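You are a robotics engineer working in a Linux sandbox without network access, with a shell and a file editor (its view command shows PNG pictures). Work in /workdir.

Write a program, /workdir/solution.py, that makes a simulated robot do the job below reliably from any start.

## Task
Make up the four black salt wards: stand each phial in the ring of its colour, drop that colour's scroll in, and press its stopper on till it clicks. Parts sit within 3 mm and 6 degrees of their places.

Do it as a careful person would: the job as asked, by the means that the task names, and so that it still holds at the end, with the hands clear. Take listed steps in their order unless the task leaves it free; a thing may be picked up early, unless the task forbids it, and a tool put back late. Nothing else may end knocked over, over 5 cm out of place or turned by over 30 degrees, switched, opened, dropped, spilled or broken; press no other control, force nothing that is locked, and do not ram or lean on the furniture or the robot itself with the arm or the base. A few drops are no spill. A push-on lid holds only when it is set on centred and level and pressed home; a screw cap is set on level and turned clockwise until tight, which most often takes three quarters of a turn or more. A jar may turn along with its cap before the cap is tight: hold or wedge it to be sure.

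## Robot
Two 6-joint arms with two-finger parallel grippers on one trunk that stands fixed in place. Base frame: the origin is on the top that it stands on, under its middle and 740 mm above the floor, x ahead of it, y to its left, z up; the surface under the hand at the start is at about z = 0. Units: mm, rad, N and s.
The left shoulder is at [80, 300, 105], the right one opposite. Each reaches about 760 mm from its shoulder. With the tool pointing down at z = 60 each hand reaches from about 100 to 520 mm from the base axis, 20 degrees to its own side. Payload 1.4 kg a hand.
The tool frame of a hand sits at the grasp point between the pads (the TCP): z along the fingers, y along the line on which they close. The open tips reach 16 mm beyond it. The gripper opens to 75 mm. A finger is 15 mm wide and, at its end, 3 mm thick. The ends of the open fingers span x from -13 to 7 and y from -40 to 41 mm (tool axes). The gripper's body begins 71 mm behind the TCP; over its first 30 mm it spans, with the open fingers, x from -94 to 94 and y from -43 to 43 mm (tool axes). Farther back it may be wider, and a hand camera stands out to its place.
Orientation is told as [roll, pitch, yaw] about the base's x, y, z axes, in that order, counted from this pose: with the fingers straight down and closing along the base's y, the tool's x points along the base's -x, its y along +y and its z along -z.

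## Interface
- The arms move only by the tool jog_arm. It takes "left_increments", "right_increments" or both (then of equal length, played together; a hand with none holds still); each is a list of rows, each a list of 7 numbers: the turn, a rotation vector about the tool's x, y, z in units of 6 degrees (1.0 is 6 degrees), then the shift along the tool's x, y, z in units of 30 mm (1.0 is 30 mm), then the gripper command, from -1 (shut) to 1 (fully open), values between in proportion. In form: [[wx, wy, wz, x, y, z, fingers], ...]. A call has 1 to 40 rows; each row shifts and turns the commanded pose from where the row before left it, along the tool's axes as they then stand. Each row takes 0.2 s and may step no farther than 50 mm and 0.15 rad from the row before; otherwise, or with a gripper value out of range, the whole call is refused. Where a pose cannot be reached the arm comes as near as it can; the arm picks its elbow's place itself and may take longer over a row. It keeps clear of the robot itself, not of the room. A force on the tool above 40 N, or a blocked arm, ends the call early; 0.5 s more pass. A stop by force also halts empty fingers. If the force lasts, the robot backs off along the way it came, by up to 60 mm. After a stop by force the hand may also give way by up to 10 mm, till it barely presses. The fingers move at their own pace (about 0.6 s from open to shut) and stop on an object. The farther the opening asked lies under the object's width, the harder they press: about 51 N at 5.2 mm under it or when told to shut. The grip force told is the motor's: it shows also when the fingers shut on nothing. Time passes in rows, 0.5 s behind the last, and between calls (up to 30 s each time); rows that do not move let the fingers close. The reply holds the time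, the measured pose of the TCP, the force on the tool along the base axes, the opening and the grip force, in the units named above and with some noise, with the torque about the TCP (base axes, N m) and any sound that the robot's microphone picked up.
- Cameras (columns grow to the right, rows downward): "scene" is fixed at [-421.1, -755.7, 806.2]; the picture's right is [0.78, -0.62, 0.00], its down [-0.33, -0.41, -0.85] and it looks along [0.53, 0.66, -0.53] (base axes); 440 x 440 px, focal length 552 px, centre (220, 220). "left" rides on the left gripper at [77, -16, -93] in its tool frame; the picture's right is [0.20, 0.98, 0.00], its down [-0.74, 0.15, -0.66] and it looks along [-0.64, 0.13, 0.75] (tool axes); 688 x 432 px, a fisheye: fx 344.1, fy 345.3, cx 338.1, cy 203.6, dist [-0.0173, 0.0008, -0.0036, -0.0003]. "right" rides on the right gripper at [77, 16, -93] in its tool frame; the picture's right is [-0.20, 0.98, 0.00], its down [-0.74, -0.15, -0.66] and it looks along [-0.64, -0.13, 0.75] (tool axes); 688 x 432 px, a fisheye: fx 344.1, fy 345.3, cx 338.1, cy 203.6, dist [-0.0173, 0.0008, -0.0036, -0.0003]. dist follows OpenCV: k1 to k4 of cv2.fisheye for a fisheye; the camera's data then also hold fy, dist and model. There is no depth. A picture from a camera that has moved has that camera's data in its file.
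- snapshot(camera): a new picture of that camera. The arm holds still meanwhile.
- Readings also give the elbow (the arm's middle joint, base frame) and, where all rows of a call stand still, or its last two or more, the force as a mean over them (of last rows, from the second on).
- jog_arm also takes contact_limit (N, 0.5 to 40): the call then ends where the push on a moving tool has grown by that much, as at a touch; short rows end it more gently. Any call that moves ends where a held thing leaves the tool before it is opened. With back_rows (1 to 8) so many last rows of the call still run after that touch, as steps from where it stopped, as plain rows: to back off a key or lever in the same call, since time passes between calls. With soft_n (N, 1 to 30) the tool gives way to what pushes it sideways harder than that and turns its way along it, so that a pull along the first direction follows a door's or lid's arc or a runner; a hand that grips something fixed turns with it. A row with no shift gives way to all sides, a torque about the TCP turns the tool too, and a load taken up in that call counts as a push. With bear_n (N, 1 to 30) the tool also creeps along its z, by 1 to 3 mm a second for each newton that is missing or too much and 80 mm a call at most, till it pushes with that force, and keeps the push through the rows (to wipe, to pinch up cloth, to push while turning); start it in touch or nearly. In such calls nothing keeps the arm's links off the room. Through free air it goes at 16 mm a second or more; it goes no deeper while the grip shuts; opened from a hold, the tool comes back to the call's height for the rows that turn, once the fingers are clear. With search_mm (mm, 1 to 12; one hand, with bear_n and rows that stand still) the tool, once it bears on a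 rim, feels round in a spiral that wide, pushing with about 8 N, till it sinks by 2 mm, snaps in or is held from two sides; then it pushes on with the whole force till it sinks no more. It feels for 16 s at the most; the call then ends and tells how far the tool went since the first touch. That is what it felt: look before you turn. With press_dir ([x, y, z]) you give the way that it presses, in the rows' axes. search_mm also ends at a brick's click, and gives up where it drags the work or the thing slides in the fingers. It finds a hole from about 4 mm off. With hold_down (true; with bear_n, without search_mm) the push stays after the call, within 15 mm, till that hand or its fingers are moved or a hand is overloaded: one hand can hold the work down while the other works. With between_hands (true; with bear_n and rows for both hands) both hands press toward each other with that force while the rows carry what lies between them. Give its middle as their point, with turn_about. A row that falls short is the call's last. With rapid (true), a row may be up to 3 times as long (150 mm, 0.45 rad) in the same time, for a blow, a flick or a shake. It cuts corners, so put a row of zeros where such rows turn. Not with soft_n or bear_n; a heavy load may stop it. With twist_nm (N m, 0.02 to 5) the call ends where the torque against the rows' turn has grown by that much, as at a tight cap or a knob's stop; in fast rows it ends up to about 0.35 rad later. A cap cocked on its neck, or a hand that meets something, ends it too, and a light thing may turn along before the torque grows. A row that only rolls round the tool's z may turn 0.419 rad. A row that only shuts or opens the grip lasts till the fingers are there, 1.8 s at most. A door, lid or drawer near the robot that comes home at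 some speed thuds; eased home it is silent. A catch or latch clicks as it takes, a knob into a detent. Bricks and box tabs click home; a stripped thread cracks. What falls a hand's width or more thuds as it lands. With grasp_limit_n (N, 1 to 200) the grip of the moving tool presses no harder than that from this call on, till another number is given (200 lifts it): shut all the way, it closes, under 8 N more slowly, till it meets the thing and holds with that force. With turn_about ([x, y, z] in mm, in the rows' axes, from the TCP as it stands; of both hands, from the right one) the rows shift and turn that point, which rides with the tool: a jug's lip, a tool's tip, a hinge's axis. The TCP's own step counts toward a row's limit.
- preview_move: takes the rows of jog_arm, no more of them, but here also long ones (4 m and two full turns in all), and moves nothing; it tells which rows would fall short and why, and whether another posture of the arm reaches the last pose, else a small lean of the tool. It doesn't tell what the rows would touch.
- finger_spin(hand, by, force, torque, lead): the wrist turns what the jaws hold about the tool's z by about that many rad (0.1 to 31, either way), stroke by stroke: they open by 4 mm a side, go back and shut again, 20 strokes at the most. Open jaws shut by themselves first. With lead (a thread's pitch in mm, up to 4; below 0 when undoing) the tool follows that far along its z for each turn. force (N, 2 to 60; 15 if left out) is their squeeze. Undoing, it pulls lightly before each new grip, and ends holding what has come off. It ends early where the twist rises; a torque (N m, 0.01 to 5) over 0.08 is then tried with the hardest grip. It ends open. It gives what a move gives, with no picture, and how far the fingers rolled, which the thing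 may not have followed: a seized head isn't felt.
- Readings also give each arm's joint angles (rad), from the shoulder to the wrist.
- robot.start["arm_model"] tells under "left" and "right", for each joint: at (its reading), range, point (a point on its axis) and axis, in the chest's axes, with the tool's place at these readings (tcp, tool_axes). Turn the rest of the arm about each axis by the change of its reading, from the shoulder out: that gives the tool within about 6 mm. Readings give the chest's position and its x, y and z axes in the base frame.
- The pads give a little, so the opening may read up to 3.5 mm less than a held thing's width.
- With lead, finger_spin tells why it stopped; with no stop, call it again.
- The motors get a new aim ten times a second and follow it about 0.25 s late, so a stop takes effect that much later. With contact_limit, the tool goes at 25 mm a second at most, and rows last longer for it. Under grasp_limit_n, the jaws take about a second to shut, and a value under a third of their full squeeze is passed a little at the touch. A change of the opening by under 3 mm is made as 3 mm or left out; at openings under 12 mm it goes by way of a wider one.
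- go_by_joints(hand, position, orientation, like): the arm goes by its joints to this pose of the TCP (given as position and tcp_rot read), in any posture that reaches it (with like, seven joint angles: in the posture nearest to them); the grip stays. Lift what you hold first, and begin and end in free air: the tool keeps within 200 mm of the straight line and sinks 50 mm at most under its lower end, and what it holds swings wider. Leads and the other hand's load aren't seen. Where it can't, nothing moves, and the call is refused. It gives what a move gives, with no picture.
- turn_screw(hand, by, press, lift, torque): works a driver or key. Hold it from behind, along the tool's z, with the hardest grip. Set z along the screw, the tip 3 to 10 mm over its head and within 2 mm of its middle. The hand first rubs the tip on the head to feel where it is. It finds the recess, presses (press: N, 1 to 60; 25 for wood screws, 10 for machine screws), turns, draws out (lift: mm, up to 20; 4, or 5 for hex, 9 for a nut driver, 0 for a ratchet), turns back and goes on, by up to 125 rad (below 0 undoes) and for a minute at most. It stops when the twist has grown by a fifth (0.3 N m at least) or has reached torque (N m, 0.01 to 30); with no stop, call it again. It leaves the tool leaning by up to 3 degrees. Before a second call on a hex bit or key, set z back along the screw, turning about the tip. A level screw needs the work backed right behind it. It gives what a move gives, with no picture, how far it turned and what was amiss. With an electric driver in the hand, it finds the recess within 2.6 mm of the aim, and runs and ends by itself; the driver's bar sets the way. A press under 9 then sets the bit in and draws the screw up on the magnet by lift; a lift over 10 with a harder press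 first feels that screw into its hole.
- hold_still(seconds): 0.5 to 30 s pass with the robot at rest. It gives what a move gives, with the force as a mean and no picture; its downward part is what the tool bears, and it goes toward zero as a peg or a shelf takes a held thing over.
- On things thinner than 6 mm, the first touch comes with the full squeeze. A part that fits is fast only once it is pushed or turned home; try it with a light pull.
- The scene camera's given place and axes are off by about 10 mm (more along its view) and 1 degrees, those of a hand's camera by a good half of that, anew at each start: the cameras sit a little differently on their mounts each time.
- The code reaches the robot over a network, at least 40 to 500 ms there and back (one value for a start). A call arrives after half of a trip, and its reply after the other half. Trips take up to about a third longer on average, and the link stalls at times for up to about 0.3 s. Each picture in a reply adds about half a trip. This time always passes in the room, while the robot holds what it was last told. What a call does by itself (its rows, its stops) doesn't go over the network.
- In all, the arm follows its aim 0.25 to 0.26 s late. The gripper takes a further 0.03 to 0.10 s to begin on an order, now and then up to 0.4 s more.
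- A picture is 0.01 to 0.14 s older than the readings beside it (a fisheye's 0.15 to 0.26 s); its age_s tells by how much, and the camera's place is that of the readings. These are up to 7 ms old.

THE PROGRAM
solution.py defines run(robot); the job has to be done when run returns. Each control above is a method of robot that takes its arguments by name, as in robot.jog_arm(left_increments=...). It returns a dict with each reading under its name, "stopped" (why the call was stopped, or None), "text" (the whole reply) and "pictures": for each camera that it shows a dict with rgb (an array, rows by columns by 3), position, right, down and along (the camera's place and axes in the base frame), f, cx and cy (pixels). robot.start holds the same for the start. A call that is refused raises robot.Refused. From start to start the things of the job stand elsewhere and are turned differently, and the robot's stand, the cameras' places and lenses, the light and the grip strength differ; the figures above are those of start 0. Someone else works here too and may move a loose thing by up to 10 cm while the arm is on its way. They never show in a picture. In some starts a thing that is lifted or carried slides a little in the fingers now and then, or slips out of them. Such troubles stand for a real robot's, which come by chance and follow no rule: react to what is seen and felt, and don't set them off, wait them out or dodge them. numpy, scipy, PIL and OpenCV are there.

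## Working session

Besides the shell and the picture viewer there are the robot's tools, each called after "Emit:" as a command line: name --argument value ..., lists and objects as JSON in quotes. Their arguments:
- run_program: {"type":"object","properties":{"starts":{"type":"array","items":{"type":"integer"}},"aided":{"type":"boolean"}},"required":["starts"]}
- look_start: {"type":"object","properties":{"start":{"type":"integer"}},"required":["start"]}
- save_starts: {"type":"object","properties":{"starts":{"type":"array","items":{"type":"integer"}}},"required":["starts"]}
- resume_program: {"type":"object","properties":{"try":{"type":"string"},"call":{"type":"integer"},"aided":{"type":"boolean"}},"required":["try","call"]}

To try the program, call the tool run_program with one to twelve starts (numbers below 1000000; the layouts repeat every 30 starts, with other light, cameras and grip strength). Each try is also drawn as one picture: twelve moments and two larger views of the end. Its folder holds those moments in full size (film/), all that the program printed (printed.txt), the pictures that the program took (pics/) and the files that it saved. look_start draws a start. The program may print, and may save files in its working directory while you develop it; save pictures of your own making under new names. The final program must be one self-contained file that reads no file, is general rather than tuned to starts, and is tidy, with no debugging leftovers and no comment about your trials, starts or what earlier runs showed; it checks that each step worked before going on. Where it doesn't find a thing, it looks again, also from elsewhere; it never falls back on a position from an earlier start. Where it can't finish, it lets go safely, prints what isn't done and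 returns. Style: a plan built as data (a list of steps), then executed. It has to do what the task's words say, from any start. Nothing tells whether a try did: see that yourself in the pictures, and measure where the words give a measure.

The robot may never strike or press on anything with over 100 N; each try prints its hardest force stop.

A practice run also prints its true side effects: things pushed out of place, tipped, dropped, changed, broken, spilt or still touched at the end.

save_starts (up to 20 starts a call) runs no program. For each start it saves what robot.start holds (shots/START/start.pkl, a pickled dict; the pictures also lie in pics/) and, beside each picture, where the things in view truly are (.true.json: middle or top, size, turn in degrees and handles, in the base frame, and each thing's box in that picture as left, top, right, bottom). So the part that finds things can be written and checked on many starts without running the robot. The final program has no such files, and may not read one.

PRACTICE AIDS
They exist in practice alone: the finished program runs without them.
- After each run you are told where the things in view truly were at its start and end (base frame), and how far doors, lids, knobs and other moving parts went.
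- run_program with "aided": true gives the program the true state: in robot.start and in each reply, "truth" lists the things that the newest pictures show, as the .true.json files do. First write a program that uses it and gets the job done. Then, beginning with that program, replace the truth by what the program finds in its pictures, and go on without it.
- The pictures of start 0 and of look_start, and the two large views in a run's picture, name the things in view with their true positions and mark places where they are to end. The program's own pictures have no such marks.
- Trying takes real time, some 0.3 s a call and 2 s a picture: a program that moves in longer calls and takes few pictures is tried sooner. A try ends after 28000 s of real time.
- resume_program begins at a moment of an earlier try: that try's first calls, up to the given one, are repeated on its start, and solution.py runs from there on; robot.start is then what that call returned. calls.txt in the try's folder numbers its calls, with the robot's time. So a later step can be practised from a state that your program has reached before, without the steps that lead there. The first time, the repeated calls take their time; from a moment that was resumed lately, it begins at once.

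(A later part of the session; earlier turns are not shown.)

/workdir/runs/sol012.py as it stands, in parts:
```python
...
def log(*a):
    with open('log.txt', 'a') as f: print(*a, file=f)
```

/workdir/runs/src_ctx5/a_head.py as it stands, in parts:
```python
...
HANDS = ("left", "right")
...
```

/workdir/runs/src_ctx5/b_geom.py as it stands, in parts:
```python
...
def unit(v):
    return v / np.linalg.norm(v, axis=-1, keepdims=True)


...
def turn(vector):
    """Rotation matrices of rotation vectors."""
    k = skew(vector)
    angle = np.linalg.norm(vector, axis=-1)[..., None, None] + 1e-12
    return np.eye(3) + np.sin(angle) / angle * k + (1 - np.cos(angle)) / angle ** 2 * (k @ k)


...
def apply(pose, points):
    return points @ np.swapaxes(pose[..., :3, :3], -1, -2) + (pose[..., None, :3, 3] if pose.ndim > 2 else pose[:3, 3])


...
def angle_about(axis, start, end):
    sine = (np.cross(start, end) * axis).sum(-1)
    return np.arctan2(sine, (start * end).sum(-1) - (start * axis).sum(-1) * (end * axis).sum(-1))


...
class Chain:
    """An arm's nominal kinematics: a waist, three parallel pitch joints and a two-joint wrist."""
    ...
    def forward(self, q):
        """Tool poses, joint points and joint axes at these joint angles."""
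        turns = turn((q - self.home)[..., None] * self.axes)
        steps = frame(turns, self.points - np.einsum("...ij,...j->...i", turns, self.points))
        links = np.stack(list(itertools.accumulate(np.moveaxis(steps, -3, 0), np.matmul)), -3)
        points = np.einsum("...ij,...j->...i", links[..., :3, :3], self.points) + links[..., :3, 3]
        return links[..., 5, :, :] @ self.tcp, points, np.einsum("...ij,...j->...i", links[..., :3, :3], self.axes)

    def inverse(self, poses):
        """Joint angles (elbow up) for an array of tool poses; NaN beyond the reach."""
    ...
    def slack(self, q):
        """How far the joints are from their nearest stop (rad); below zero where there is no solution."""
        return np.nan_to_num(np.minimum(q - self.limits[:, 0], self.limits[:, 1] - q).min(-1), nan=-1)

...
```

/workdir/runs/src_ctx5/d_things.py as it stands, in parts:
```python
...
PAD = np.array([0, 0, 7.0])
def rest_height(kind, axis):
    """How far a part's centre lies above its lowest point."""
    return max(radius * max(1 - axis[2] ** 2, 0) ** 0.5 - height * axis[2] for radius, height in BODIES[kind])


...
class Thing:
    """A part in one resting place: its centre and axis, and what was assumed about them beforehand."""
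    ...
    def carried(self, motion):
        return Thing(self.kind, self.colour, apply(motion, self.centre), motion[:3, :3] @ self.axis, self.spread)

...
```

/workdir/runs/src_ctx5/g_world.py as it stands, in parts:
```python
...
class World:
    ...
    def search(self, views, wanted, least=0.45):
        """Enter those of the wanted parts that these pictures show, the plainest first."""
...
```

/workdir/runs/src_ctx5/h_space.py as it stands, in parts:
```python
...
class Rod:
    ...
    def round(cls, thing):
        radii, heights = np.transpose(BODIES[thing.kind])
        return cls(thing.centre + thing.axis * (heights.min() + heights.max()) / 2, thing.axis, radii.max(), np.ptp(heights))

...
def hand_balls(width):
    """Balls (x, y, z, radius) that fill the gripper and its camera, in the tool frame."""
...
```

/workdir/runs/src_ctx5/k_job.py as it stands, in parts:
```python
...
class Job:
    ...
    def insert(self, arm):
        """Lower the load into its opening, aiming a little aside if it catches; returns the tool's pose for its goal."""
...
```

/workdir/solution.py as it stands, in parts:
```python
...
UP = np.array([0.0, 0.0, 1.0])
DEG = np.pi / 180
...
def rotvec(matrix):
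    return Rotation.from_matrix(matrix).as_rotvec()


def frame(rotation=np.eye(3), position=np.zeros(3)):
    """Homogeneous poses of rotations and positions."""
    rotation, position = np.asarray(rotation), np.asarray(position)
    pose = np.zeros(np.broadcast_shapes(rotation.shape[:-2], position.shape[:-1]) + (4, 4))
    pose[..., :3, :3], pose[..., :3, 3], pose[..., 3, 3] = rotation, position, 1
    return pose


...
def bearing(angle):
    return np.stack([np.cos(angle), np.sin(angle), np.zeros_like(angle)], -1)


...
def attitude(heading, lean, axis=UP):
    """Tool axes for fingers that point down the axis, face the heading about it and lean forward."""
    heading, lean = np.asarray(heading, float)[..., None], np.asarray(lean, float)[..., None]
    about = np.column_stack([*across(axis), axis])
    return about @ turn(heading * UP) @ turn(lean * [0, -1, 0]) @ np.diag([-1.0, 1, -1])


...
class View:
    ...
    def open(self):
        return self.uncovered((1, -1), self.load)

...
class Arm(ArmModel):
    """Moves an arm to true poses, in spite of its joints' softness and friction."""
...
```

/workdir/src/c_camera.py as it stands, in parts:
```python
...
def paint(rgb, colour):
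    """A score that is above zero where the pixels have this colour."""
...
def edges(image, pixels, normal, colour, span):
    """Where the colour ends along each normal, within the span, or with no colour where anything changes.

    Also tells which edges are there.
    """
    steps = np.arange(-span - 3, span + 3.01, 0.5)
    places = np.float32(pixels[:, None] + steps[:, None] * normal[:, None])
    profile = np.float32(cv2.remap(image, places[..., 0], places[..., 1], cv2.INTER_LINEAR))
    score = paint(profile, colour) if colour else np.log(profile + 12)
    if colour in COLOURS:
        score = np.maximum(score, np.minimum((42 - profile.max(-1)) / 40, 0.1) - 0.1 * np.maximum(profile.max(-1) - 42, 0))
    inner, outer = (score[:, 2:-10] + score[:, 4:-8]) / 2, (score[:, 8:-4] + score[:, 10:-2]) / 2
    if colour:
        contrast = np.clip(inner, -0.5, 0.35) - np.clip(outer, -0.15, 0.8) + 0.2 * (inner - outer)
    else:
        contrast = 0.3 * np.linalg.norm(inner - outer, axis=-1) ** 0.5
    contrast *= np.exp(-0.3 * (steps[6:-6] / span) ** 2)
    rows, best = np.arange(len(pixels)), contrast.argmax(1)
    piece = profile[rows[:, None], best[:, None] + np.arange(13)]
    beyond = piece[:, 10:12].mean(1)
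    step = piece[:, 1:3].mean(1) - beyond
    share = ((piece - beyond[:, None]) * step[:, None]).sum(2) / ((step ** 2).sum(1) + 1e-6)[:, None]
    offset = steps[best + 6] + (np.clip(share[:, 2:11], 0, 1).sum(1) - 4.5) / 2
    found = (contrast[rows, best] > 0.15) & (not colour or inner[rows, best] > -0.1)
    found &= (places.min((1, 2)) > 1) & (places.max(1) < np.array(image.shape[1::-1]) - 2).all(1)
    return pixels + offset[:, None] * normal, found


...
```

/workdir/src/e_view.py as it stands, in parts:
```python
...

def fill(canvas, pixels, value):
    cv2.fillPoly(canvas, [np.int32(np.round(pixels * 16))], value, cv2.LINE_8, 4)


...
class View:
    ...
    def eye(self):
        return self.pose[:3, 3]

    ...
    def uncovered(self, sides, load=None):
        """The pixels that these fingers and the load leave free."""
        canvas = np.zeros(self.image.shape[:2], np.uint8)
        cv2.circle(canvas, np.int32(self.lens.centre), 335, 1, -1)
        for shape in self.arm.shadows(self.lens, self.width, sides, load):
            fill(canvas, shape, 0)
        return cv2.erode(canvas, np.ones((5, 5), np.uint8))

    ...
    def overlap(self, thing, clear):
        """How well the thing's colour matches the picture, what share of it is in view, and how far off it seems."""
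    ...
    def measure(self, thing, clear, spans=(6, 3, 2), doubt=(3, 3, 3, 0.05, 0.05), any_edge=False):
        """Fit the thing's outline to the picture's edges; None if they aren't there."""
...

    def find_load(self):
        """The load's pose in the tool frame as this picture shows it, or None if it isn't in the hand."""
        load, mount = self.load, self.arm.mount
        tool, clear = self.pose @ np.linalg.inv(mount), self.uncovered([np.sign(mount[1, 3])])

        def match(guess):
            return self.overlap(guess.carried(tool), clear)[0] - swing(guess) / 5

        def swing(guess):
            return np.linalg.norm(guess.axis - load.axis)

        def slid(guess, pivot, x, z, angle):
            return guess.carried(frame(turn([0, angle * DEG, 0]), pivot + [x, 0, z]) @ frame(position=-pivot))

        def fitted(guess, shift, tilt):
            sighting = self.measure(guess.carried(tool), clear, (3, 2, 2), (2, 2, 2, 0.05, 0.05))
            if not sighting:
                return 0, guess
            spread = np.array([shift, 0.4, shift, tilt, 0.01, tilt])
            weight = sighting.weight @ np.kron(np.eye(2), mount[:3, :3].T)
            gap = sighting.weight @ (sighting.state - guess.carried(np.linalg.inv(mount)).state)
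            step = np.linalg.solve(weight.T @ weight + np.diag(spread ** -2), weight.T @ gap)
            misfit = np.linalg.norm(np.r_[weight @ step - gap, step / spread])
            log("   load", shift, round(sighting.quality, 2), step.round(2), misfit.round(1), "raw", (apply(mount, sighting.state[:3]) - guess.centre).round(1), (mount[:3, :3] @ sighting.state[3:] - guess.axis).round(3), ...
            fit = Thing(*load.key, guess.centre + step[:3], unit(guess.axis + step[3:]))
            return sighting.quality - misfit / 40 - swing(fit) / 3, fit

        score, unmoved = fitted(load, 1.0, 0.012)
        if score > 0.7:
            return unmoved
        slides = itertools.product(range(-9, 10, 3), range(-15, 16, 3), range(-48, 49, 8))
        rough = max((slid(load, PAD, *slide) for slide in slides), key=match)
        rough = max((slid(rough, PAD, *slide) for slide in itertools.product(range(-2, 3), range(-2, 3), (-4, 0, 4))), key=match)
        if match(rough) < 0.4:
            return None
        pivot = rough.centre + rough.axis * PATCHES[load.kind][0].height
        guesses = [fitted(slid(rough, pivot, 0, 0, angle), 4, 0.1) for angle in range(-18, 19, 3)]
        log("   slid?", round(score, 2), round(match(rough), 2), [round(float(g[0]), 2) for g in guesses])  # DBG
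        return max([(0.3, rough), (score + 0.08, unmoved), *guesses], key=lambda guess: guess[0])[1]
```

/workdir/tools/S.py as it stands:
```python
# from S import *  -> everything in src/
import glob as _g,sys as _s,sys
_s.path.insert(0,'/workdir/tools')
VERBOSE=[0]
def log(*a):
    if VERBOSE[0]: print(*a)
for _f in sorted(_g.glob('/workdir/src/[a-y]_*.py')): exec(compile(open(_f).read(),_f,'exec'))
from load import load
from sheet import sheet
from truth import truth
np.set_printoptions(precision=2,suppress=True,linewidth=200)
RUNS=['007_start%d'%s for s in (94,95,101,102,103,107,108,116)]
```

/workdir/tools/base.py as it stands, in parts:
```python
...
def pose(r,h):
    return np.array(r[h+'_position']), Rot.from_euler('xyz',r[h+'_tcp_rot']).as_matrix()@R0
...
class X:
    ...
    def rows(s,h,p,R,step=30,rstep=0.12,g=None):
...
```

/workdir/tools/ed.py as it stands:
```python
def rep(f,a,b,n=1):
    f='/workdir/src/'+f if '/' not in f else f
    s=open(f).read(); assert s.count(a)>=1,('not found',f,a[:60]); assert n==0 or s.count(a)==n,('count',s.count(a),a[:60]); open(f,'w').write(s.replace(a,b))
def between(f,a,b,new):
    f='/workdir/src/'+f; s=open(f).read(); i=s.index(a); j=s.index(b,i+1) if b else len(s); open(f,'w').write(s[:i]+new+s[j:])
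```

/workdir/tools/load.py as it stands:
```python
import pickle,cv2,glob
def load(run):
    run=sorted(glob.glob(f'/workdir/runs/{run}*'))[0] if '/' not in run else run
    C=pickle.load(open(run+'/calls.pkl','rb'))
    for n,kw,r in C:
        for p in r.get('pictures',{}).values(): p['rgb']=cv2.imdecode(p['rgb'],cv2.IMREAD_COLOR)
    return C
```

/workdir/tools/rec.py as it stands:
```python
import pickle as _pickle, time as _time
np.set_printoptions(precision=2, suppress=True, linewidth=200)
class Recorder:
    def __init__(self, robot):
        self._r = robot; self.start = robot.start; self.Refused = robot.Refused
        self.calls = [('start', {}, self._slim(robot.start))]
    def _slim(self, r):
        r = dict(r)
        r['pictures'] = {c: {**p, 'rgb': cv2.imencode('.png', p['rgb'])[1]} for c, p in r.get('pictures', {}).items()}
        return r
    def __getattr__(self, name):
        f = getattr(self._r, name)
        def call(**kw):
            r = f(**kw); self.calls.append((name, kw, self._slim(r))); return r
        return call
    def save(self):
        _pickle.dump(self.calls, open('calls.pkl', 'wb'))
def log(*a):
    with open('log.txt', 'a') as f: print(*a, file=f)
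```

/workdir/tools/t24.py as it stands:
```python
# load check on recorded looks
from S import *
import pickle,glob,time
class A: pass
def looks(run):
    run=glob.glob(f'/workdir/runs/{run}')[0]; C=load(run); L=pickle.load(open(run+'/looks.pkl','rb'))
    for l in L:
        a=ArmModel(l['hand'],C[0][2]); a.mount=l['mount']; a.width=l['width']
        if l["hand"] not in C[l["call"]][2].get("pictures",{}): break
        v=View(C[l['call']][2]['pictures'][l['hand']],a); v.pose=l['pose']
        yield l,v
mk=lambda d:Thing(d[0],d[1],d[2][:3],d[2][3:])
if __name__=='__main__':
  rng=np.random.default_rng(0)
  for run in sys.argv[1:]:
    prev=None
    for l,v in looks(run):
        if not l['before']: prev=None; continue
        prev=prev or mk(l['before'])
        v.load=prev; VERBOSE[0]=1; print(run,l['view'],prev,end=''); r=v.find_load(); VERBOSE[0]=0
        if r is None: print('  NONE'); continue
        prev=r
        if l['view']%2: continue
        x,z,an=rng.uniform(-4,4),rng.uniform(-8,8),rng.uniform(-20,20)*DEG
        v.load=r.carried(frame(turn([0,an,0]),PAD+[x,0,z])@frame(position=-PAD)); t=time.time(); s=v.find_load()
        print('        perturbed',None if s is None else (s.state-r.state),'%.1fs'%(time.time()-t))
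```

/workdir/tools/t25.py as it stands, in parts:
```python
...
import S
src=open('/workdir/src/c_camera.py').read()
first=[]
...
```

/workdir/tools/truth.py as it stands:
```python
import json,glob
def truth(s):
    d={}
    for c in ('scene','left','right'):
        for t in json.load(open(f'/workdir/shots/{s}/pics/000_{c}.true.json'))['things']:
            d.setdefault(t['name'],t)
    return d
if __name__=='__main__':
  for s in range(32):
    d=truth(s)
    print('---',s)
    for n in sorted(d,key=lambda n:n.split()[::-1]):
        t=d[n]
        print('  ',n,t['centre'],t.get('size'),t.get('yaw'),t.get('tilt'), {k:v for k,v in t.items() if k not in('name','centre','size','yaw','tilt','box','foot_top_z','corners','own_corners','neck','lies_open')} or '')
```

```bash
cd /workdir && cat tools/build.py && cat > exp/selfcol.py <<'E'
def run(robot):
    import pickle
    out=[]
    for hand in ("right","left"):
        arm=Arm(robot,hand); s=1 if hand=="right" else -1
        cases=[(az*s,h,lean,spin*s) for az in (0,) for h in (20,45,90,130,200) for lean in (-20,0,20,40) for spin in (0,45,90,-60)] if hand=="right" else []
        for az,h,lean,spin in cases:
            poses=[frame(attitude((az+spin)*DEG,lean*DEG),arm.chain.base+r*bearing(az*DEG)+h*UP) for r in np.arange(260,60,-5.)]
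            out.append((hand,'base',poses))
        for h in (45,130):
            for lean in (0,25):
                for spin in (0,-50,50):
                    for r in (230,300,380):
                        poses=[frame(attitude((az+spin)*s*DEG,lean*DEG),arm.chain.base+r*bearing(az*s*DEG)+h*UP) for az in np.arange(55,115,1.5)]
                        out.append((hand,'trunk',poses)) if hand=="right" or r==300 else 0
    res=[]
    for hand,tag,poses in out:
        arm=Arm(robot,hand); rows=[]
        for a,b in itertools.pairwise([arm.command,*poses]):
            st=np.linalg.inv(a)@b; rows.append([*map(float,rotvec(st[:3,:3])/(6*DEG)),*map(float,st[:3,3]/30),0.2])
        try: r=robot.preview_move(**{hand+"_increments":rows}); r={k:v for k,v in r.items() if k!='pictures'}
        except robot.Refused as e: r={'text':'REFUSED '+str(e)}
        res.append((hand,tag,np.array(poses),r))
    pickle.dump((robot.start['arm_model'],robot.start['chest position'],res),open('self.pkl','wb'))
    print(res[5][3]); print(res[-1][3]['text'])
E
(cat src/[a-j]_*.py; echo; echo "def log(*a): pass"; cat exp/selfcol.py) > solution.py
```

```text
import glob,sys,re
final='--final' in sys.argv; args=[a for a in sys.argv[1:] if a!='--final']
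parts=[open(f).read().rstrip('\n') for f in sorted(glob.glob('/workdir/src/[a-z]_*.py'))]
extra=[open(f).read().rstrip('\n') for f in args]
src='\n\n\n'.join(parts+extra)+'\n'
if final: src=''.join(l for l in src.splitlines(True) if not l.rstrip().endswith('# DBG'))
compile(src,'solution.py','exec')
open('/workdir/solution.py','w').write(src)
print(src.count('\n'),'lines')
```

Emit:
run_program --starts '[20]' --aided true

```text
start 20: the program ran to its end; ended at 33 s after 128 calls; force stops 0; side effects: none; picture: runs/013_start20/film.png
truly, at the start (base frame, mm): soapstone holder middle [302.0, 113.0, 16.0], turned 174.0 degrees; green phial middle [383.0, 442.0, 54.0], turned -94.0 degrees; green scroll middle [338.0, -57.0, 18.0], turned 71.0 degrees; yellow phial middle [251.0, 451.0, 54.0], turned -94.0 degrees; yellow scroll middle [451.0, -44.0, 18.0], turned 61.0 degrees; red phial middle [443.0, 348.0, 54.0], turned -94.0 degrees; red scroll middle [162.0, -75.0, 18.0], turned -124.0 degrees; blue phial middle [311.0, 357.0, 54.0], turned -94.0 degrees; blue scroll middle [365.0, -132.0, 36.0], turned -145.0 degrees; green stopper middle [321.0, -139.0, 30.0], turned -74.0 degrees; yellow stopper middle [412.0, -281.0, 12.0], turned -69.0 degrees; red stopper middle [429.0, -118.0, 30.0], turned 127.0 degrees; blue stopper middle [238.0, -284.0, 12.0], turned 86.0 degrees; phial board middle [348.0, 404.0, 9.0], turned -94.0 degrees; stopper board middle [360.0, -159.0, 9.0], turned -90.0 degrees; ward set leaflet middle [626.0, 133.0, 133.0], turned -89.0 degrees
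truly, at the end (base frame, mm): soapstone holder middle [302.0, 113.0, 16.0], turned 174.0 degrees; green phial middle [383.0, 442.0, 54.0], turned -94.0 degrees; green scroll middle [338.0, -57.0, 18.0], turned 71.0 degrees; yellow phial middle [251.0, 451.0, 54.0], turned -94.0 degrees; yellow scroll middle [451.0, -44.0, 18.0], turned 61.0 degrees; red phial middle [443.0, 348.0, 54.0], turned -94.0 degrees; red scroll middle [162.0, -75.0, 18.0], turned -124.0 degrees; blue phial middle [311.0, 357.0, 54.0], turned -94.0 degrees; blue scroll middle [365.0, -132.0, 36.0], turned -145.0 degrees; green stopper middle [321.0, -139.0, 30.0], turned -74.0 degrees; yellow stopper middle [412.0, -281.0, 12.0], turned -69.0 degrees; red stopper middle [429.0, -118.0, 30.0], turned 127.0 degrees; blue stopper middle [238.0, -284.0, 12.0], turned 86.0 degrees; phial board middle [348.0, 404.0, 9.0], turned -94.0 degrees; stopper board middle [360.0, -159.0, 9.0], turned -90.0 degrees; ward set leaflet middle [626.0, 133.0, 133.0], turned -89.0 degrees
aches the last pose from here)", 'truth': [{'name': 'soapstone holder', 'centre': [302.0, 113.0, 16.0], 'size': [224.0, 68.0, 32.0], 'yaw': 174.0, 'tilt': 0, 'foot_top_z': [0.0, 32.0]}, {'name': 'green phial', 'centre': [383.0, 442.0, 54.0], 'size': [25.0, 25.0, 100.0], 'yaw': -94.0, 'tilt': 0, 'foot_top_z': [4.0, 104.0]}, {'name': 'green scroll', 'centre': [338.0, -57.0, 18.0], 'size': [16.0, 16.0, 36.0], 'yaw': 71.0, 'tilt': 0, 'foot_top_z': [0.0, 36.0]}, {'name': 'yellow phial', 'centre': [251.0, 451.0, 54.0], 'size': [25.0, 25.0, 100.0], 'yaw': -94.0, 'tilt': 0, 'foot_top_z': [4.0, 104.0]}, {'name': 'yellow scroll', 'centre': [451.0, -44.0, 18.0], 'size': [16.0, 16.0, 36.0], 'yaw': 61.0, 'tilt': 0, 'foot_top_z': [0.0, 36.0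]}, {'name': 'red phial', 'centre': [443.0, 348.0, 54.0], 'size': [25.0, 25.0, 100.0], 'yaw': -94.0, 'tilt': 0, 'foot_top_z': [4.0, 104.0]}, {'name': 'red scroll', 'centre': [162.0, -75.0, 18.0], 'size': [16.0, 16.0, 36.0], 'yaw': -124.0, 'tilt': 0, 'foot_top_z': [0.0, 36.0]}, {'name': 'blue phial', 'centre': [311.0, 357.0, 54.0], 'size': [25.0, 25.0, 100.0], 'yaw': -94.0, 'tilt': 0, 'foot_top_z': [4.0, 104.0]}, {'name': 'blue scroll', 'centre': [365.0, -132.0, 36.0], 'size': [16.0, 16.0, 36.0], 'yaw': -145.0, 'tilt': 0, 'foot_top_z': [18.0, 54.0]}, {'name': 'green stopper', 'centre': [321.0, -139.0, 30.0], 'size': [27.0, 27.0, 23.0], 'yaw': -74.0, 'tilt': 0, 'foot_top_z': [18.0, 41.0]}, {'name': 'yellow stopper', 'centre': [412.0, -281.0, 12.0], 'size': [27.0, 27.0, 23.0], 'yaw': -69.0, 'tilt': 0, 'foot_top_z': [0.0, 23.0]}, {'name': 'red stopper', 'centre': [429.0, -118.0, 30.0], 'size': [27.0, 27.0, 23.0], 'yaw': 127.0, 'tilt': 0, 'foot_top_z': [18.0, 41.0]}, {'name': 'blue stopper', 'centre': [238.0, -284.0, 12.0], 'size': [27.0, 27.0, 23.0], 'yaw': 86.0, 'tilt': 0, 'foot_top_z': [0.0, 23.0]}, {'name': 'phial board', 'centre': [348.0, 404.0, 9.0], 'size': [240.0, 290.0, 18.0], 'yaw': -94.0, 'tilt': 0, 'foot_top_z': [0.0, 18.0]}, {'name': 'stopper board', 'centre': [360.0, -159.0, 9.0], 'size': [150.0, 290.0, 18.0], 'yaw': -90.0, 'tilt': 0, 'foot_top_z': [0.0, 18.0]}, {'name': 'ward set leaflet', 'centre': [626.0, 133.0, 133.0], 'size': [420.0, 193.0, 265.0], 'yaw': -89.0, 'tilt': 0, 'foot_top_z': [0.0, 265.0]}]}
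left hand would fall short: row 25, 26, 27, 28, 29, 30, 31, 32, 33, 34, 35, 36, 37, 38, 39, 40 (row 25: the arm would meet the robot's body; short by 9.0 mm and 0.035 rad; no clear posture reaches the last pose from here)
```

```bash
cd /workdir && python3 tools/build.py tools/rec.py && cat > tools/t30.py <<'E'
from S import *
import pickle,re
M,chest,res=pickle.load(open('/workdir/runs/013_start20/self.pkl','rb'))
ch={h:Chain(M[h],np.array(chest)) for h in HANDS}
B=hand_balls(45)
def seg(p,a,b):
    t=np.clip((p-a)@(b-a)/((b-a)@(b-a)),0,1); return np.linalg.norm(p-a-t[:,None]*(b-a),axis=1)
print(ch['right'].points.round(0),ch['right'].limits/DEG)
for hand,tag,poses,r in res:
    c=ch[hand]; q=c.inverse(poses); sl=c.slack(q); m=re.search(r'\(row (\d+): ([^;]*)',r['text'])
    i=int(m.group(1))-1 if m else None
    lim=int(np.argmax(sl<0)) if (sl<0).any() else None
    if m is None or 'body' not in m.group(2):
        if 0: print(hand,tag,i,lim,m and m.group(2)[:30])
        if m is None or (lim is not None and abs(lim-i)<2): continue
    P=poses[i]; p=apply(P,B[:,:3]); J=c.forward(q[i])[1]
    d=lambda x:(x-B[:,3]).min().round()
    mid=np.array([J[k]+s*(J[k+1]-J[k]) for k in (1,2) for s in (.25,.5,.75,1)]+[J[4],J[5]])
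    print(hand[0],tag,'row',i,'lim',lim,m.group(2)[10:24],'tcp',P[:3,3].round(),'lean %3.0f'%(np.arctan2(-P[2,0],-P[2,2])/DEG),'q',(q[i]/DEG).round(),*(('base',d(seg(p,c.base,J[1])),'upper',d(seg(p,J[1],J[2])),'fore',d(seg(p,J[2],J[3]))) if tag=='base' else ('trunk',d(np.hypot(p[:,0],p[:,1])),'links',np.hypot(mid[:,0],mid[:,1]).min().round())))
E
cd tools; python3 t30.py | cut -c1-170
```

```text
1810 lines
[[  60. -300.   64.]
 [  80. -300.  105.]
 [ 196. -299.  342.]
 [ 448. -297.  359.]
 [ 485. -296.  284.]
 [ 445. -296.  250.]] [[-148.    173.  ]
 [ -88.    118.  ]
 [  25.77  175.  ]
 [ -88.     88.  ]
 [   2.    178.  ]
 [-118.    118.  ]]
r base row 28 lim None uld meet the r tcp [ 180. -300.   20.] lean -20 q [ -0.   3. 134.  63.  90.  -0.] base 48.0 upper 37.0 fore 65.0
r base row 29 lim None uld meet the r tcp [ 175. -300.   20.] lean -20 q [ 21.  -2. 139.  62.  98. -23.] base 52.0 upper 45.0 fore 65.0
r base row 29 lim None uld meet the r tcp [ 175. -300.   20.] lean -20 q [ 41. -15. 149.  59. 105. -48.] base 55.0 upper 58.0 fore 65.0
r base row 36 lim None uld meet the r tcp [ 140. -300.   20.] lean -20 q [-33. -13. 148.  63.  81.  25.] base 41.0 upper 32.0 fore 65.0
r base row 20 lim None uld meet the r tcp [ 220. -300.   20.] lean  -0 q [ -0. -10. 138.  52.  90.  -0.] base 42.0 upper 41.0 fore 65.0
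r base row 28 lim None uld meet the r tcp [ 180. -300.   20.] lean  -0 q [ 12. -23. 147.  56.  90. -33.] base 43.0 upper 43.0 fore 65.0
r base row 27 lim None uld meet the r tcp [ 185. -300.   20.] lean  -0 q [ 19. -29. 150.  59.  90. -71.] base 59.0 upper 60.0 fore 65.0
r base row 30 lim None uld meet the r tcp [ 170. -300.   20.] lean  -0 q [-16. -28. 150.  58.  90.  44.] base 55.0 upper 56.0 fore 65.0
r base row 13 lim None uld meet the r tcp [ 255. -300.   20.] lean  20 q [ -0. -23. 147.  36.  90.  -0.] base 49.0 upper 49.0 fore 65.0
r base row 30 lim None uld meet the r tcp [ 170. -300.   20.] lean  20 q [ -6. -45. 155.  57.  75. -50.] base 46.0 upper 48.0 fore 65.0
r base row 27 lim None uld meet the r tcp [ 185. -300.   20.] lean  20 q [ -7. -30. 150.  63.  70. -98.] base 57.0 upper 58.0 fore 64.0
r base row 27 lim None uld meet the r tcp [ 185. -300.   20.] lean  20 q [  7. -37. 153.  56. 108.  65.] base 57.0 upper 59.0 fore 64.0
r base row 15 lim 33 uld meet the r tcp [ 245. -300.   20.] lean  40 q [ -0. -51. 164.  27.  90.  -0.] base 32.0 upper 46.0 fore 65.0
r base row 20 lim 38 uld meet the r tcp [ 220. -300.   20.] lean  40 q [-26. -38. 157.  46.  53. -65.] base 72.0 upper 78.0 fore 61.0
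r base row 27 lim 35 uld meet the r tcp [ 185. -300.   20.] lean  40 q [ 36. -34. 155.  63. 130.  97.] base 51.0 upper 56.0 fore 60.0
r base row 31 lim None uld meet the r tcp [ 165. -300.   45.] lean -20 q [ -0.  -4. 134.  70.  90.  -0.] base 53.0 upper 28.0 fore 65.0
r base row 31 lim None uld meet the r tcp [ 165. -300.   45.] lean -20 q [ 22.  -8. 137.  69.  98. -22.] base 61.0 upper 40.0 fore 65.0
r base row 28 lim None uld meet the r tcp [ 180. -300.   45.] lean -20 q [ 39. -18. 144.  66. 105. -49.] base 55.0 upper 55.0 fore 65.0
r base row 33 lim None uld meet the r tcp [ 155. -300.   45.] lean -20 q [-31. -13. 142.  69.  80.  28.] base 52.0 upper 46.0 fore 65.0
r base row 22 lim None uld meet the r tcp [ 210. -300.   45.] lean  -0 q [ -0. -15. 136.  59.  90.  -0.] base 43.0 upper 38.0 fore 65.0
r base row 30 lim None uld meet the r tcp [ 170. -300.   45.] lean  -0 q [ 12. -27. 144.  64.  90. -33.] base 48.0 upper 43.0 fore 65.0
r base row 27 lim None uld meet the r tcp [ 185. -300.   45.] lean  -0 q [ 19. -31. 145.  66.  90. -71.] base 55.0 upper 55.0 fore 65.0
r base row 29 lim None uld meet the r tcp [ 175. -300.   45.] lean  -0 q [-16. -28. 144.  64.  90.  44.] base 55.0 upper 55.0 fore 65.0
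r base row 13 lim None uld meet the r tcp [ 255. -300.   45.] lean  20 q [ -0. -25. 142.  43.  90.  -0.] base 47.0 upper 47.0 fore 65.0
r base row 28 lim None uld meet the r tcp [ 180. -300.   45.] lean  20 q [ -6. -43. 149.  61.  75. -49.] base 47.0 upper 47.0 fore 65.0
r base row 27 lim None uld meet the r tcp [ 185. -300.   45.] lean  20 q [ -7. -32. 145.  70.  70. -98.] base 54.0 upper 54.0 fore 64.0
r base row 26 lim None uld meet the r tcp [ 190. -300.   45.] lean  20 q [  6. -37. 147.  62. 108.  65.] base 58.0 upper 58.0 fore 64.0
r base row 10 lim 36 uld meet the r tcp [ 270. -300.   45.] lean  40 q [ -0. -43. 156.  27.  90.  -0.] base 51.0 upper 55.0 fore 65.0
r base row 26 lim 37 uld meet the r tcp [ 190. -300.   45.] lean  40 q [-33. -46. 153.  63.  51. -75.] base 53.0 upper 53.0 fore 60.0
r base row 25 lim 35 uld meet the r tcp [ 195. -300.   45.] lean  40 q [ 33. -34. 149.  67. 130.  94.] base 57.0 upper 57.0 fore 60.0
r base row 35 lim None uld meet the r tcp [ 145. -300.   90.] lean -20 q [ -0. -12. 130.  82.  90.  -0.] base 63.0 upper 25.0 fore 65.0
r base row 34 lim None uld meet the r tcp [ 150. -300.   90.] lean -20 q [ 24. -15. 132.  81.  97. -20.] base 51.0 upper 39.0 fore 65.0
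r base row 30 lim None uld meet the r tcp [ 170. -300.   90.] lean -20 q [ 42. -23. 137.  80. 105. -46.] base 55.0 upper 54.0 fore 64.0
r base row 32 lim None uld meet the r tcp [ 160. -300.   90.] lean -20 q [-30. -16. 133.  81.  80.  29.] base 57.0 upper 57.0 fore 65.0
r base row 30 lim None uld meet the r tcp [ 170. -300.   90.] lean  -0 q [ -0. -27. 133.  74.  90.  -0.] base 63.0 upper 26.0 fore 65.0
r base row 33 lim None uld meet the r tcp [ 155. -300.   90.] lean  -0 q [ 14. -33. 136.  77.  90. -31.] base 52.0 upper 48.0 fore 65.0
r base row 30 lim None uld meet the r tcp [ 170. -300.   90.] lean  -0 q [ 22. -36. 137.  79.  90. -68.] base 54.0 upper 54.0 fore 65.0
r base row 31 lim None uld meet the r tcp [ 165. -300.   90.] lean  -0 q [-17. -32. 135.  76.  90.  43.] base 55.0 upper 55.0 fore 65.0
r base row 19 lim None uld meet the r tcp [ 225. -300.   90.] lean  20 q [ -0. -34. 136.  58.  90.  -0.] base 42.0 upper 38.0 fore 65.0
r base row 31 lim None uld meet the r tcp [ 165. -300.   90.] lean  20 q [ -7. -46. 139.  74.  74. -50.] base 52.0 upper 52.0 fore 65.0
r base row 29 lim 35 uld meet the r tcp [ 175. -300.   90.] lean  20 q [ -8. -35. 136.  82.  70. -98.] base 57.0 upper 57.0 fore 63.0
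r base row 30 lim None uld meet the r tcp [ 170. -300.   90.] lean  20 q [  7. -42. 138.  76. 108.  66.] base 52.0 upper 52.0 fore 64.0
r base row 10 lim 38 uld meet the r tcp [ 270. -300.   90.] lean  40 q [ -0. -44. 146.  38.  90.  -0.] base 46.0 upper 46.0 fore 65.0
r base row 29 lim 33 uld meet the r tcp [ 175. -300.   90.] lean  40 q [-39. -47. 143.  80.  50. -83.] base 46.0 upper 46.0 fore 60.0
r base row 28 lim 31 uld meet the r tcp [ 180. -300.   90.] lean  40 q [ 37. -37. 140.  83. 130.  99.] base 51.0 upper 51.0 fore 59.0
r base row 29 lim 27  its end (1 is tcp [ 175. -300.  130.] lean -20 q [-27. -14. 122.  89.  79.  31.] base 72.0 upper 72.0 fore 62.0
r base row 34 lim 37 uld meet the r tcp [ 150. -300.  130.] lean  -0 q [ 14. -33. 127.  86.  90. -31.] base 51.0 upper 51.0 fore 64.0
r base row 32 lim 36 uld meet the r tcp [ 160. -300.  130.] lean  -0 q [-17. -32. 126.  86.  90.  43.] base 57.0 upper 57.0 fore 64.0
r base row 33 lim None uld meet the r tcp [ 155. -300.  130.] lean  20 q [ -0. -49. 131.  78.  90.  -0.] base 75.0 upper 26.0 fore 65.0
r base row 36 lim 38 uld meet the r tcp [ 140. -300.  130.] lean  20 q [ -9. -49. 131.  86.  74. -52.] base 47.0 upper 47.0 fore 63.0
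r base row 34 lim 35 uld meet the r tcp [ 150. -300.  130.] lean  20 q [  9. -44. 129.  88. 109.  68.] base 51.0 upper 51.0 fore 62.0
r base row 16 lim 38 uld meet the r tcp [ 240. -300.  130.] lean  40 q [ -0. -50. 138.  52.  90.  -0.] base 40.0 upper 40.0 fore 65.0
r base row 9 lim 7  its end (1 is tcp [ 275. -300.  130.] lean  40 q [ -19.   -6.  112.   89.   53. -114.] base 162.0 upper 152.0 fore 58.0
r trunk row 20 lim None uld meet the r tcp [ 80. -71.  45.] lean  -0 q [ 85.   3. 120.  57.  90.  -0.] trunk 35.0 links 88.0
r trunk row 19 lim None uld meet the r tcp [94. -2. 45.] lean  -0 q [ 83.  18. 102.  60.  90.  -0.] trunk 44.0 links 94.0
r trunk row 28 lim None uld meet the r tcp [14. 77. 45.] lean  -0 q [97. 36. 76. 68. 90. -0.] trunk -9.0 links 24.0
r trunk row 23 lim None uld meet the r tcp [ 62. -70.  45.] lean  -0 q [ 82.   1. 123.  57.  90.  43.] trunk 43.0 links 101.0
r trunk row 22 lim None uld meet the r tcp [70. -0. 45.] lean  -0 q [ 82.  15. 106.  59.  90.  44.] trunk 19.0 links 102.0
r trunk row 30 lim None uld meet the r tcp [-6. 74. 45.] lean  -0 q [95. 32. 81. 66. 90. 45.] trunk 28.0 links 37.0
r trunk row 20 lim None uld meet the r tcp [ 80. -71.  45.] lean  -0 q [ 92.   1. 123.  57.  90. -43.] trunk 10.0 links 47.0
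r trunk row 16 lim None uld meet the r tcp [117.  -6.  45.] lean  -0 q [ 85.  15. 106.  59.  90. -44.] trunk 36.0 links 90.0
r trunk row 24 lim None uld meet the r tcp [53. 80. 45.] lean  -0 q [ 96.  32.  81.  66.  90. -45.] trunk 46.0 links 35.0
r trunk row 23 lim None uld meet the r tcp [ 62. -70.  45.] lean  25 q [ 89. -21. 141.  35.  90.  -0.] trunk 18.0 links 90.0
r trunk row 19 lim None uld meet the r tcp [94. -2. 45.] lean  25 q [ 83.  -4. 128.  31.  90.  -0.] trunk 43.0 links 94.0
r trunk row 29 lim None uld meet the r tcp [ 4. 76. 45.] lean  25 q [ 98.  13. 109.  32.  90.  -0.] trunk 4.0 links 20.0
r trunk row 23 lim None uld meet the r tcp [ 62. -70.  45.] lean  25 q [ 96. -15. 136.  45. 111.  54.] trunk 42.0 links 62.0
r trunk row 22 lim None uld meet the r tcp [70. -0. 45.] lean  25 q [ 93.   1. 122.  42. 110.  52.] trunk 18.0 links 49.0
r trunk row 15 lim None uld meet the r tcp [142.  71.  45.] lean  25 q [ 81.  18. 103.  44. 110.  51.] trunk 25.0 links 105.0
r trunk row 28 lim None uld meet the r tcp [ 32. -72.  45.] lean  25 q [ 91. -15. 136.  45.  69. -54.] trunk 2.0 links 76.0
r trunk row 20 lim None uld meet the r tcp [86. -1. 45.] lean  25 q [ 80.   1. 122.  42.  70. -52.] trunk 12.0 links 98.0
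r trunk row 24 lim None uld meet the r tcp [53. 80. 45.] lean  25 q [ 87.  18. 103.  44.  70. -51.] trunk 45.0 links 76.0
r trunk row 25 lim None uld meet the r tcp [ 50. -70. 130.] lean  -0 q [ 92.   0. 103.  76.  90.  -0.] trunk -3.0 links 48.0
r trunk row 25 lim None uld meet the r tcp [ 47.  -0. 130.] lean  -0 q [92. 16. 85. 79. 90. -0.] trunk -3.0 links 51.0
r trunk row 32 lim 0 uld meet the r tcp [-26.  70. 130.] lean  -0 q [103.  37.  55.  88.  90.  -0.] trunk -15.0 links 10.0
r trunk row 32 lim None uld meet the r tcp [  8. -76. 130.] lean  -0 q [ 96.  -3. 106.  77.  90.  43.] trunk 1.0 links 31.0
r trunk row 28 lim None uld meet the r tcp [ 23.  -2. 130.] lean  -0 q [91. 13. 89. 78. 90. 44.] trunk 5.0 links 61.0
r trunk row 26 lim None uld meet the r tcp [ 33.  79. 130.] lean  -0 q [89. 32. 62. 86. 90. 45.] trunk 1.0 links 65.0
r trunk row 25 lim None uld meet the r tcp [ 50. -70. 130.] lean  -0 q [100.  -3. 106.  77.  90. -43.] trunk -8.0 links 9.0
r trunk row 21 lim None uld meet the r tcp [ 78.  -1. 130.] lean  -0 q [ 92.  13.  89.  78.  90. -44.] trunk 2.0 links 55.0
r trunk row 30 lim None uld meet the r tcp [ -6.  74. 130.] lean  -0 q [105.  32.  62.  86.  90. -45.] trunk 40.0 links 27.0
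r trunk row 25 lim None uld meet the r tcp [ 47.  -0. 130.] lean  25 q [ 92.  -7. 111.  51.  90.  -0.] trunk -4.0 links 47.0
r trunk row 33 lim None uld meet the r tcp [-35.  68. 130.] lean  25 q [104.  10.  93.  52.  90.  -0.] trunk 6.0 links 21.0
r trunk row 33 lim None uld meet the r tcp [  2. -77. 130.] lean  25 q [111. -17. 118.  65. 111.  54.] trunk 1.0 links 72.0
r trunk row 27 lim None uld meet the r tcp [ 31.  -1. 130.] lean  25 q [100.  -2. 106.  62. 110.  52.] trunk -17.0 links 15.0
r trunk row 19 lim None uld meet the r tcp [103.  78. 130.] lean  25 q [ 87.  15.  86.  63. 110.  51.] trunk -6.0 links 77.0
r trunk row 33 lim None uld meet the r tcp [  2. -77. 130.] lean  25 q [ 98. -17. 118.  65.  69. -54.] trunk 18.0 links 58.0
r trunk row 24 lim None uld meet the r tcp [ 55.  -0. 130.] lean  25 q [ 86.  -2. 106.  62.  70. -52.] trunk -11.0 links 67.0
r trunk row 30 lim None uld meet the r tcp [ -6.  74. 130.] lean  25 q [ 96.  15.  86.  63.  70. -51.] trunk 20.0 links 37.0
l trunk row 19 lim None uld meet the r tcp [94.  2. 45.] lean  -0 q [ 84.  18. 102.  60.  90.   0.] trunk 44.0 links 94.0
l trunk row 22 lim None uld meet the r tcp [70.  0. 45.] lean  -0 q [ 82.  15. 106.  59.  90.  44.] trunk 19.0 links 102.0
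l trunk row 16 lim None uld meet the r tcp [117.   6.  45.] lean  -0 q [ 85.  15. 106.  59.  90. -44.] trunk 36.0 links 90.0
l trunk row 19 lim None uld meet the r tcp [94.  2. 45.] lean  25 q [ 84.  -4. 128.  31.  90.   0.] trunk 43.0 links 94.0
l trunk row 22 lim None uld meet the r tcp [70.  0. 45.] lean  25 q [ 93.   1. 122.  42. 110.  52.] trunk 18.0 links 49.0
l trunk row 20 lim None uld meet the r tcp [86.  1. 45.] lean  25 q [ 80.   1. 122.  42.  70. -52.] trunk 12.0 links 98.0
l trunk row 25 lim None uld meet the r tcp [ 47.   0. 130.] lean  -0 q [93. 16. 85. 79. 90.  0.] trunk -3.0 links 51.0
l trunk row 28 lim None uld meet the r tcp [ 23.   2. 130.] lean  -0 q [91. 13. 89. 78. 90. 44.] trunk 5.0 links 61.0
l trunk row 21 lim None uld meet the r tcp [ 78.   1. 130.] lean  -0 q [ 92.  13.  89.  78.  90. -44.] trunk 2.0 links 55.0
l trunk row 25 lim None uld meet the r tcp [ 47.   0. 130.] lean  25 q [ 93.  -7. 111.  51.  90.   0.] trunk -4.0 links 47.0
l trunk row 27 lim None uld meet the r tcp [ 31.   1. 130.] lean  25 q [100.  -2. 106.  62. 110.  52.] trunk -17.0 links 15.0
l trunk row 24 lim None uld meet the r tcp [ 55.   0. 130.] lean  25 q [ 86.  -2. 106.  62.  70. -52.] trunk -11.0 links 67.0
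```

```bash
cd /workdir && python3 - <<'E'
import sys; sys.path.insert(0,'tools')
from ed import *
rep('c_camera.py','score = paint(profile, colour) if colour else np.log(profile + 12)','score = paint(profile, colour) if colour else profile / (profile.mean((1, 2), keepdims=True) + 12)')
between('e_view.py','    def find_load(self):',None,'''    def find_load(self):
        """The load's pose in the tool frame as this picture shows it, or None if it isn't in the hand."""
        load, mount, pinch = self.load, self.arm.mount, np.array([0, 1.0, 0])
        tool, clear = self.pose @ np.linalg.inv(mount), self.uncovered([np.sign(mount[1, 3])])
        down = unit(-tool[2, :3] * [1, 0, 1])
        side = np.cross(down, pinch)

        def slid(drop, aside, angle):
            return load.carried(frame(turn(angle * DEG * pinch), PAD) @ frame(position=drop * down + aside * side - PAD))

        def match(guess):
            return self.overlap(guess.carried(tool), clear)[0]

        def oddness(slide):
            return abs(slide[1]) / 150 + abs(slide[2]) / 250

        def fitted(slide, doubt):
            guess = slid(*slide)
            sighting = self.measure(guess.carried(tool), clear, (3, 2, 2), (2, 2, 2, 0.05, 0.05), any_edge=True)
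            if not sighting:
                return 0, guess
            swing = np.cross(pinch, [guess.centre - PAD, guess.axis]).ravel() * DEG
            ways = np.column_stack([np.r_[down, 0, 0, 0], np.r_[side, 0, 0, 0], swing, *np.kron(np.diag([0.4, 0.01]), pinch)])
            ways[:, :3] *= doubt
            slopes = sighting.weight @ np.kron(np.eye(2), mount[:3, :3].T) @ ways
            gap = sighting.weight @ (sighting.state - guess.carried(np.linalg.inv(mount)).state)
            step = np.linalg.solve(slopes.T @ slopes + np.eye(5), slopes.T @ gap)
            misfit, state = np.linalg.norm(np.r_[slopes @ step - gap, step]), guess.state + ways @ step
            fit = Thing(*load.key, state[:3], unit(state[3:]))
            log("   load", slide, round(sighting.quality, 2), round(match(fit), 2), (step[:3] * doubt).round(1), misfit.round(1)) if not any(slide) else 0  # DBG
            return sighting.quality + match(fit) / 2 - misfit / 30 - oddness(slide), fit

        best = (0.6, None)
        for slides, doubt, enough in SLIDES:
            slides = sorted(itertools.product(*slides), key=lambda slide: oddness(slide) - match(slid(*slide)))
            score, fit = max((fitted(slide, doubt) for slide in slides[:12]), key=lambda guess: guess[0])
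            if len(slides) > 1: log("   slid?", slides[0], round(match(slid(*slides[0])), 2), round(score, 2), (fit.state - load.state).round(2))  # DBG
            best = (score, fit) if score > best[0] + 0.05 else best
            if best[0] > enough:
                return best[1]
        return slid(*slides[0]) if match(slid(*slides[0])) > 0.45 else None
''')
rep('e_view.py','''def fill(canvas''','''# How a load may have slid in the fingers, the likeliest first: the ranges of its drop, side shift and swing
# (mm and degrees), how far a fit may depart from those, and the score that ends the search.
SLIDES = [
    (([0], [0], [0]), (1, 0.3, 0.6), 1.05),
    ((range(0, 42, 2), [0], range(-28, 29, 4)), (2, 0.4, 1.5), 0.95),
    ((range(-6, 31, 3), range(-10, 11, 2), range(-48, 49, 8)), (2, 1.5, 3), 0.6),
]


def fill(canvas''')
E
cat > tools/t24b.py <<'E'
from t24 import *
rng=np.random.default_rng(0)
for run in sys.argv[1:]:
    prev=first=None
    for l,v in looks(run):
        if not l['before']: prev=None; continue
        if prev is None: prev=first=mk(l['before'])
        v.load=prev; t=time.time(); r=v.find_load(); t=time.time()-t
        R=(v.pose@np.linalg.inv(v.arm.mount))[:3,:3]; dn=unit(-R[2]*[1,0,1]); sd=np.cross(dn,[0,1,0])
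        tip=lambda x:x.centre-x.axis*rest_height(x.kind,UP)
        f=lambda a,b:'NONE' if a is None else 'dn %5.1f side %5.1f rot %5.1f'%((tip(a)-tip(b))@dn,(tip(a)-tip(b))@sd,angle_about(np.array([0,1,0]),b.axis,a.axis)/DEG)
        print(run[:3],run[9:],l['view'],'%-14s'%prev,f(r,first),'%.1fs'%t,end='')
        if r is None: print(); continue
        prev=r
        d,an=rng.uniform(0,12),rng.uniform(-15,15)*DEG*(rng.random()<.5)
        v.load=r.carried(np.linalg.inv(frame(turn([0,an,0]),PAD)@frame(position=d*dn-PAD))); t=time.time(); s=v.find_load()
        print('   | %4.1f %3.0f'%(d,an/DEG),f(s,r),'%.1fs'%(time.time()-t))
E
cd tools; (OMP_NUM_THREADS=1 python3 t24b.py 012_start3 012_start20 > /tmp/a1 & OMP_NUM_THREADS=1 python3 t24b.py 012_start2 011_start2 > /tmp/a2; wait); cat > /tmp/f.awk <<'E'
{n++; if ($0 ~ /NONE/ || $7^2>4 || $9^2>0.8 || $11^2>6 || $17^2>1.5 || $19^2>1 || $21^2>9) print} END{print n}
E
awk -f /tmp/f.awk /tmp/a1 /tmp/a2; head -3 /tmp/a1
```

```text
012 20 24 red phial      dn  34.0 side  -1.1 rot   0.0 0.4s   |  0.5   0 dn  -0.1 side   0.1 rot  -0.2 0.0s
012 20 25 red phial      dn  33.7 side  -1.2 rot  -0.2 0.0s   |  0.3   7 dn  -0.1 side   0.3 rot  -0.4 0.3s
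012 20 26 red phial      dn  33.7 side  -1.2 rot  -0.4 0.0s   |  9.1   0 dn  -0.0 side   0.1 rot  -0.1 0.5s
012 20 30 green phial    dn   0.6 side   2.5 rot  -2.1 0.4s   |  4.1  -0 dn  -0.0 side   0.1 rot  -0.1 0.4s
012 20 31 green phial    dn   0.7 side   2.4 rot  -1.8 0.0s   |  6.7  -7 dn  -1.0 side  -2.8 rot   2.0 0.5s
012 2 35 blue phial     dn   0.7 side   3.2 rot  -2.3 0.4s   |  1.5   0 dn   0.0 side   0.1 rot  -0.0 0.4s
012 2 36 blue phial     dn   0.7 side   3.3 rot  -2.5 0.0s   |  7.4  -0 dn   0.0 side   0.1 rot  -0.1 0.4s
012 2 56 blue scroll    dn   0.0 side   0.5 rot  -1.2 0.0s   |  9.6  -8 dn  -0.8 side  -3.4 rot   6.2 0.4s
012 2 59 blue scroll    dn  -0.7 side   0.1 rot  -2.1 0.0s   |  2.4  13 dn   1.1 side   1.3 rot  -4.5 0.4s
012 2 61 blue scroll    dn  -0.6 side   0.1 rot  -3.0 0.0s   |  5.3  14 dn   0.3 side   1.6 rot  -4.0 0.4s
011 2 35 blue phial     dn   0.4 side   0.5 rot  -0.6 0.0s   |  7.1  10 dn   0.9 side   2.8 rot  -2.0 0.4s
011 2 40 yellow phial   dn   0.7 side  -0.2 rot   0.7 0.4s   |  0.1  -4 dn   0.2 side   3.3 rot  -2.8 0.4s
011 2 50 green scroll   dn  -1.4 side  -1.1 rot   1.3 0.0s   | 10.6   0 dn  -0.2 side  -0.3 rot   0.3 0.3s
011 2 51 green scroll   dn  -1.6 side  -1.3 rot   1.5 0.0s   | 11.9  -6 dn  -0.1 side  -0.4 rot   0.7 0.4s
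011 2 55 blue scroll    dn  -4.7 side  -0.2 rot  -4.1 2.4s   | 10.6   0 dn   0.0 side   0.2 rot  -0.6 0.4s
011 2 56 blue scroll    dn  -4.6 side  -0.1 rot  -4.2 0.0s   | 11.5   0 dn   0.1 side   0.2 rot  -0.5 0.4s
011 2 57 blue scroll    dn  -4.7 side   0.1 rot  -4.3 0.0s   | 10.3  -8 dn   0.0 side   0.1 rot  -0.4 0.4s
011 2 58 blue scroll    dn  -4.2 side   2.1 rot  -4.3 0.0s   |  8.0   6 dn   0.4 side   0.5 rot  -1.9 0.4s
011 2 59 blue scroll    dn  -4.3 side   2.0 rot  -4.5 0.0s   |  4.7   0 dn  -0.0 side   0.0 rot  -0.7 0.4s
011 2 60 blue scroll    dn  -4.7 side  -0.0 rot  -4.7 0.0s   |  6.9  -0 dn   0.1 side   0.2 rot  -0.5 0.4s
011 2 61 blue scroll    dn  -4.7 side   0.1 rot  -4.8 0.0s   |  6.3  -0 dn   0.1 side   0.3 rot  -0.4 0.4s
011 2 66 yellow scroll  dn  -0.7 side  -0.7 rot   0.6 0.0s   |  2.3   5 dn   0.1 side   1.6 rot  -3.9 0.0s
011 2 76 red stopper    dn  -8.1 side  -5.0 rot  28.9 1.9s   |  7.6  -0 dn  -0.0 side   0.0 rot  -0.2 2.0s
011 2 76 red stopper    NONE 1.9s
011 2 77 red stopper    dn  -9.4 side   6.7 rot  28.9 1.9s   |  8.1  -0 dn   0.9 side  -0.0 rot   0.0 2.0s
147
012 3 24 red phial      dn   0.2 side  -0.5 rot  -0.3 0.0s   |  7.6  -7 dn  -0.2 side   0.2 rot  -0.5 0.4s
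012 3 25 red phial      dn   0.1 side  -0.5 rot  -0.5 0.0s   |  0.2   0 dn  -0.1 side   0.0 rot  -0.2 0.0s
012 3 26 red phial      dn   0.1 side  -0.5 rot  -0.6 0.0s   |  7.3   0 dn  -0.1 side   0.1 rot  -0.1 0.4s
```

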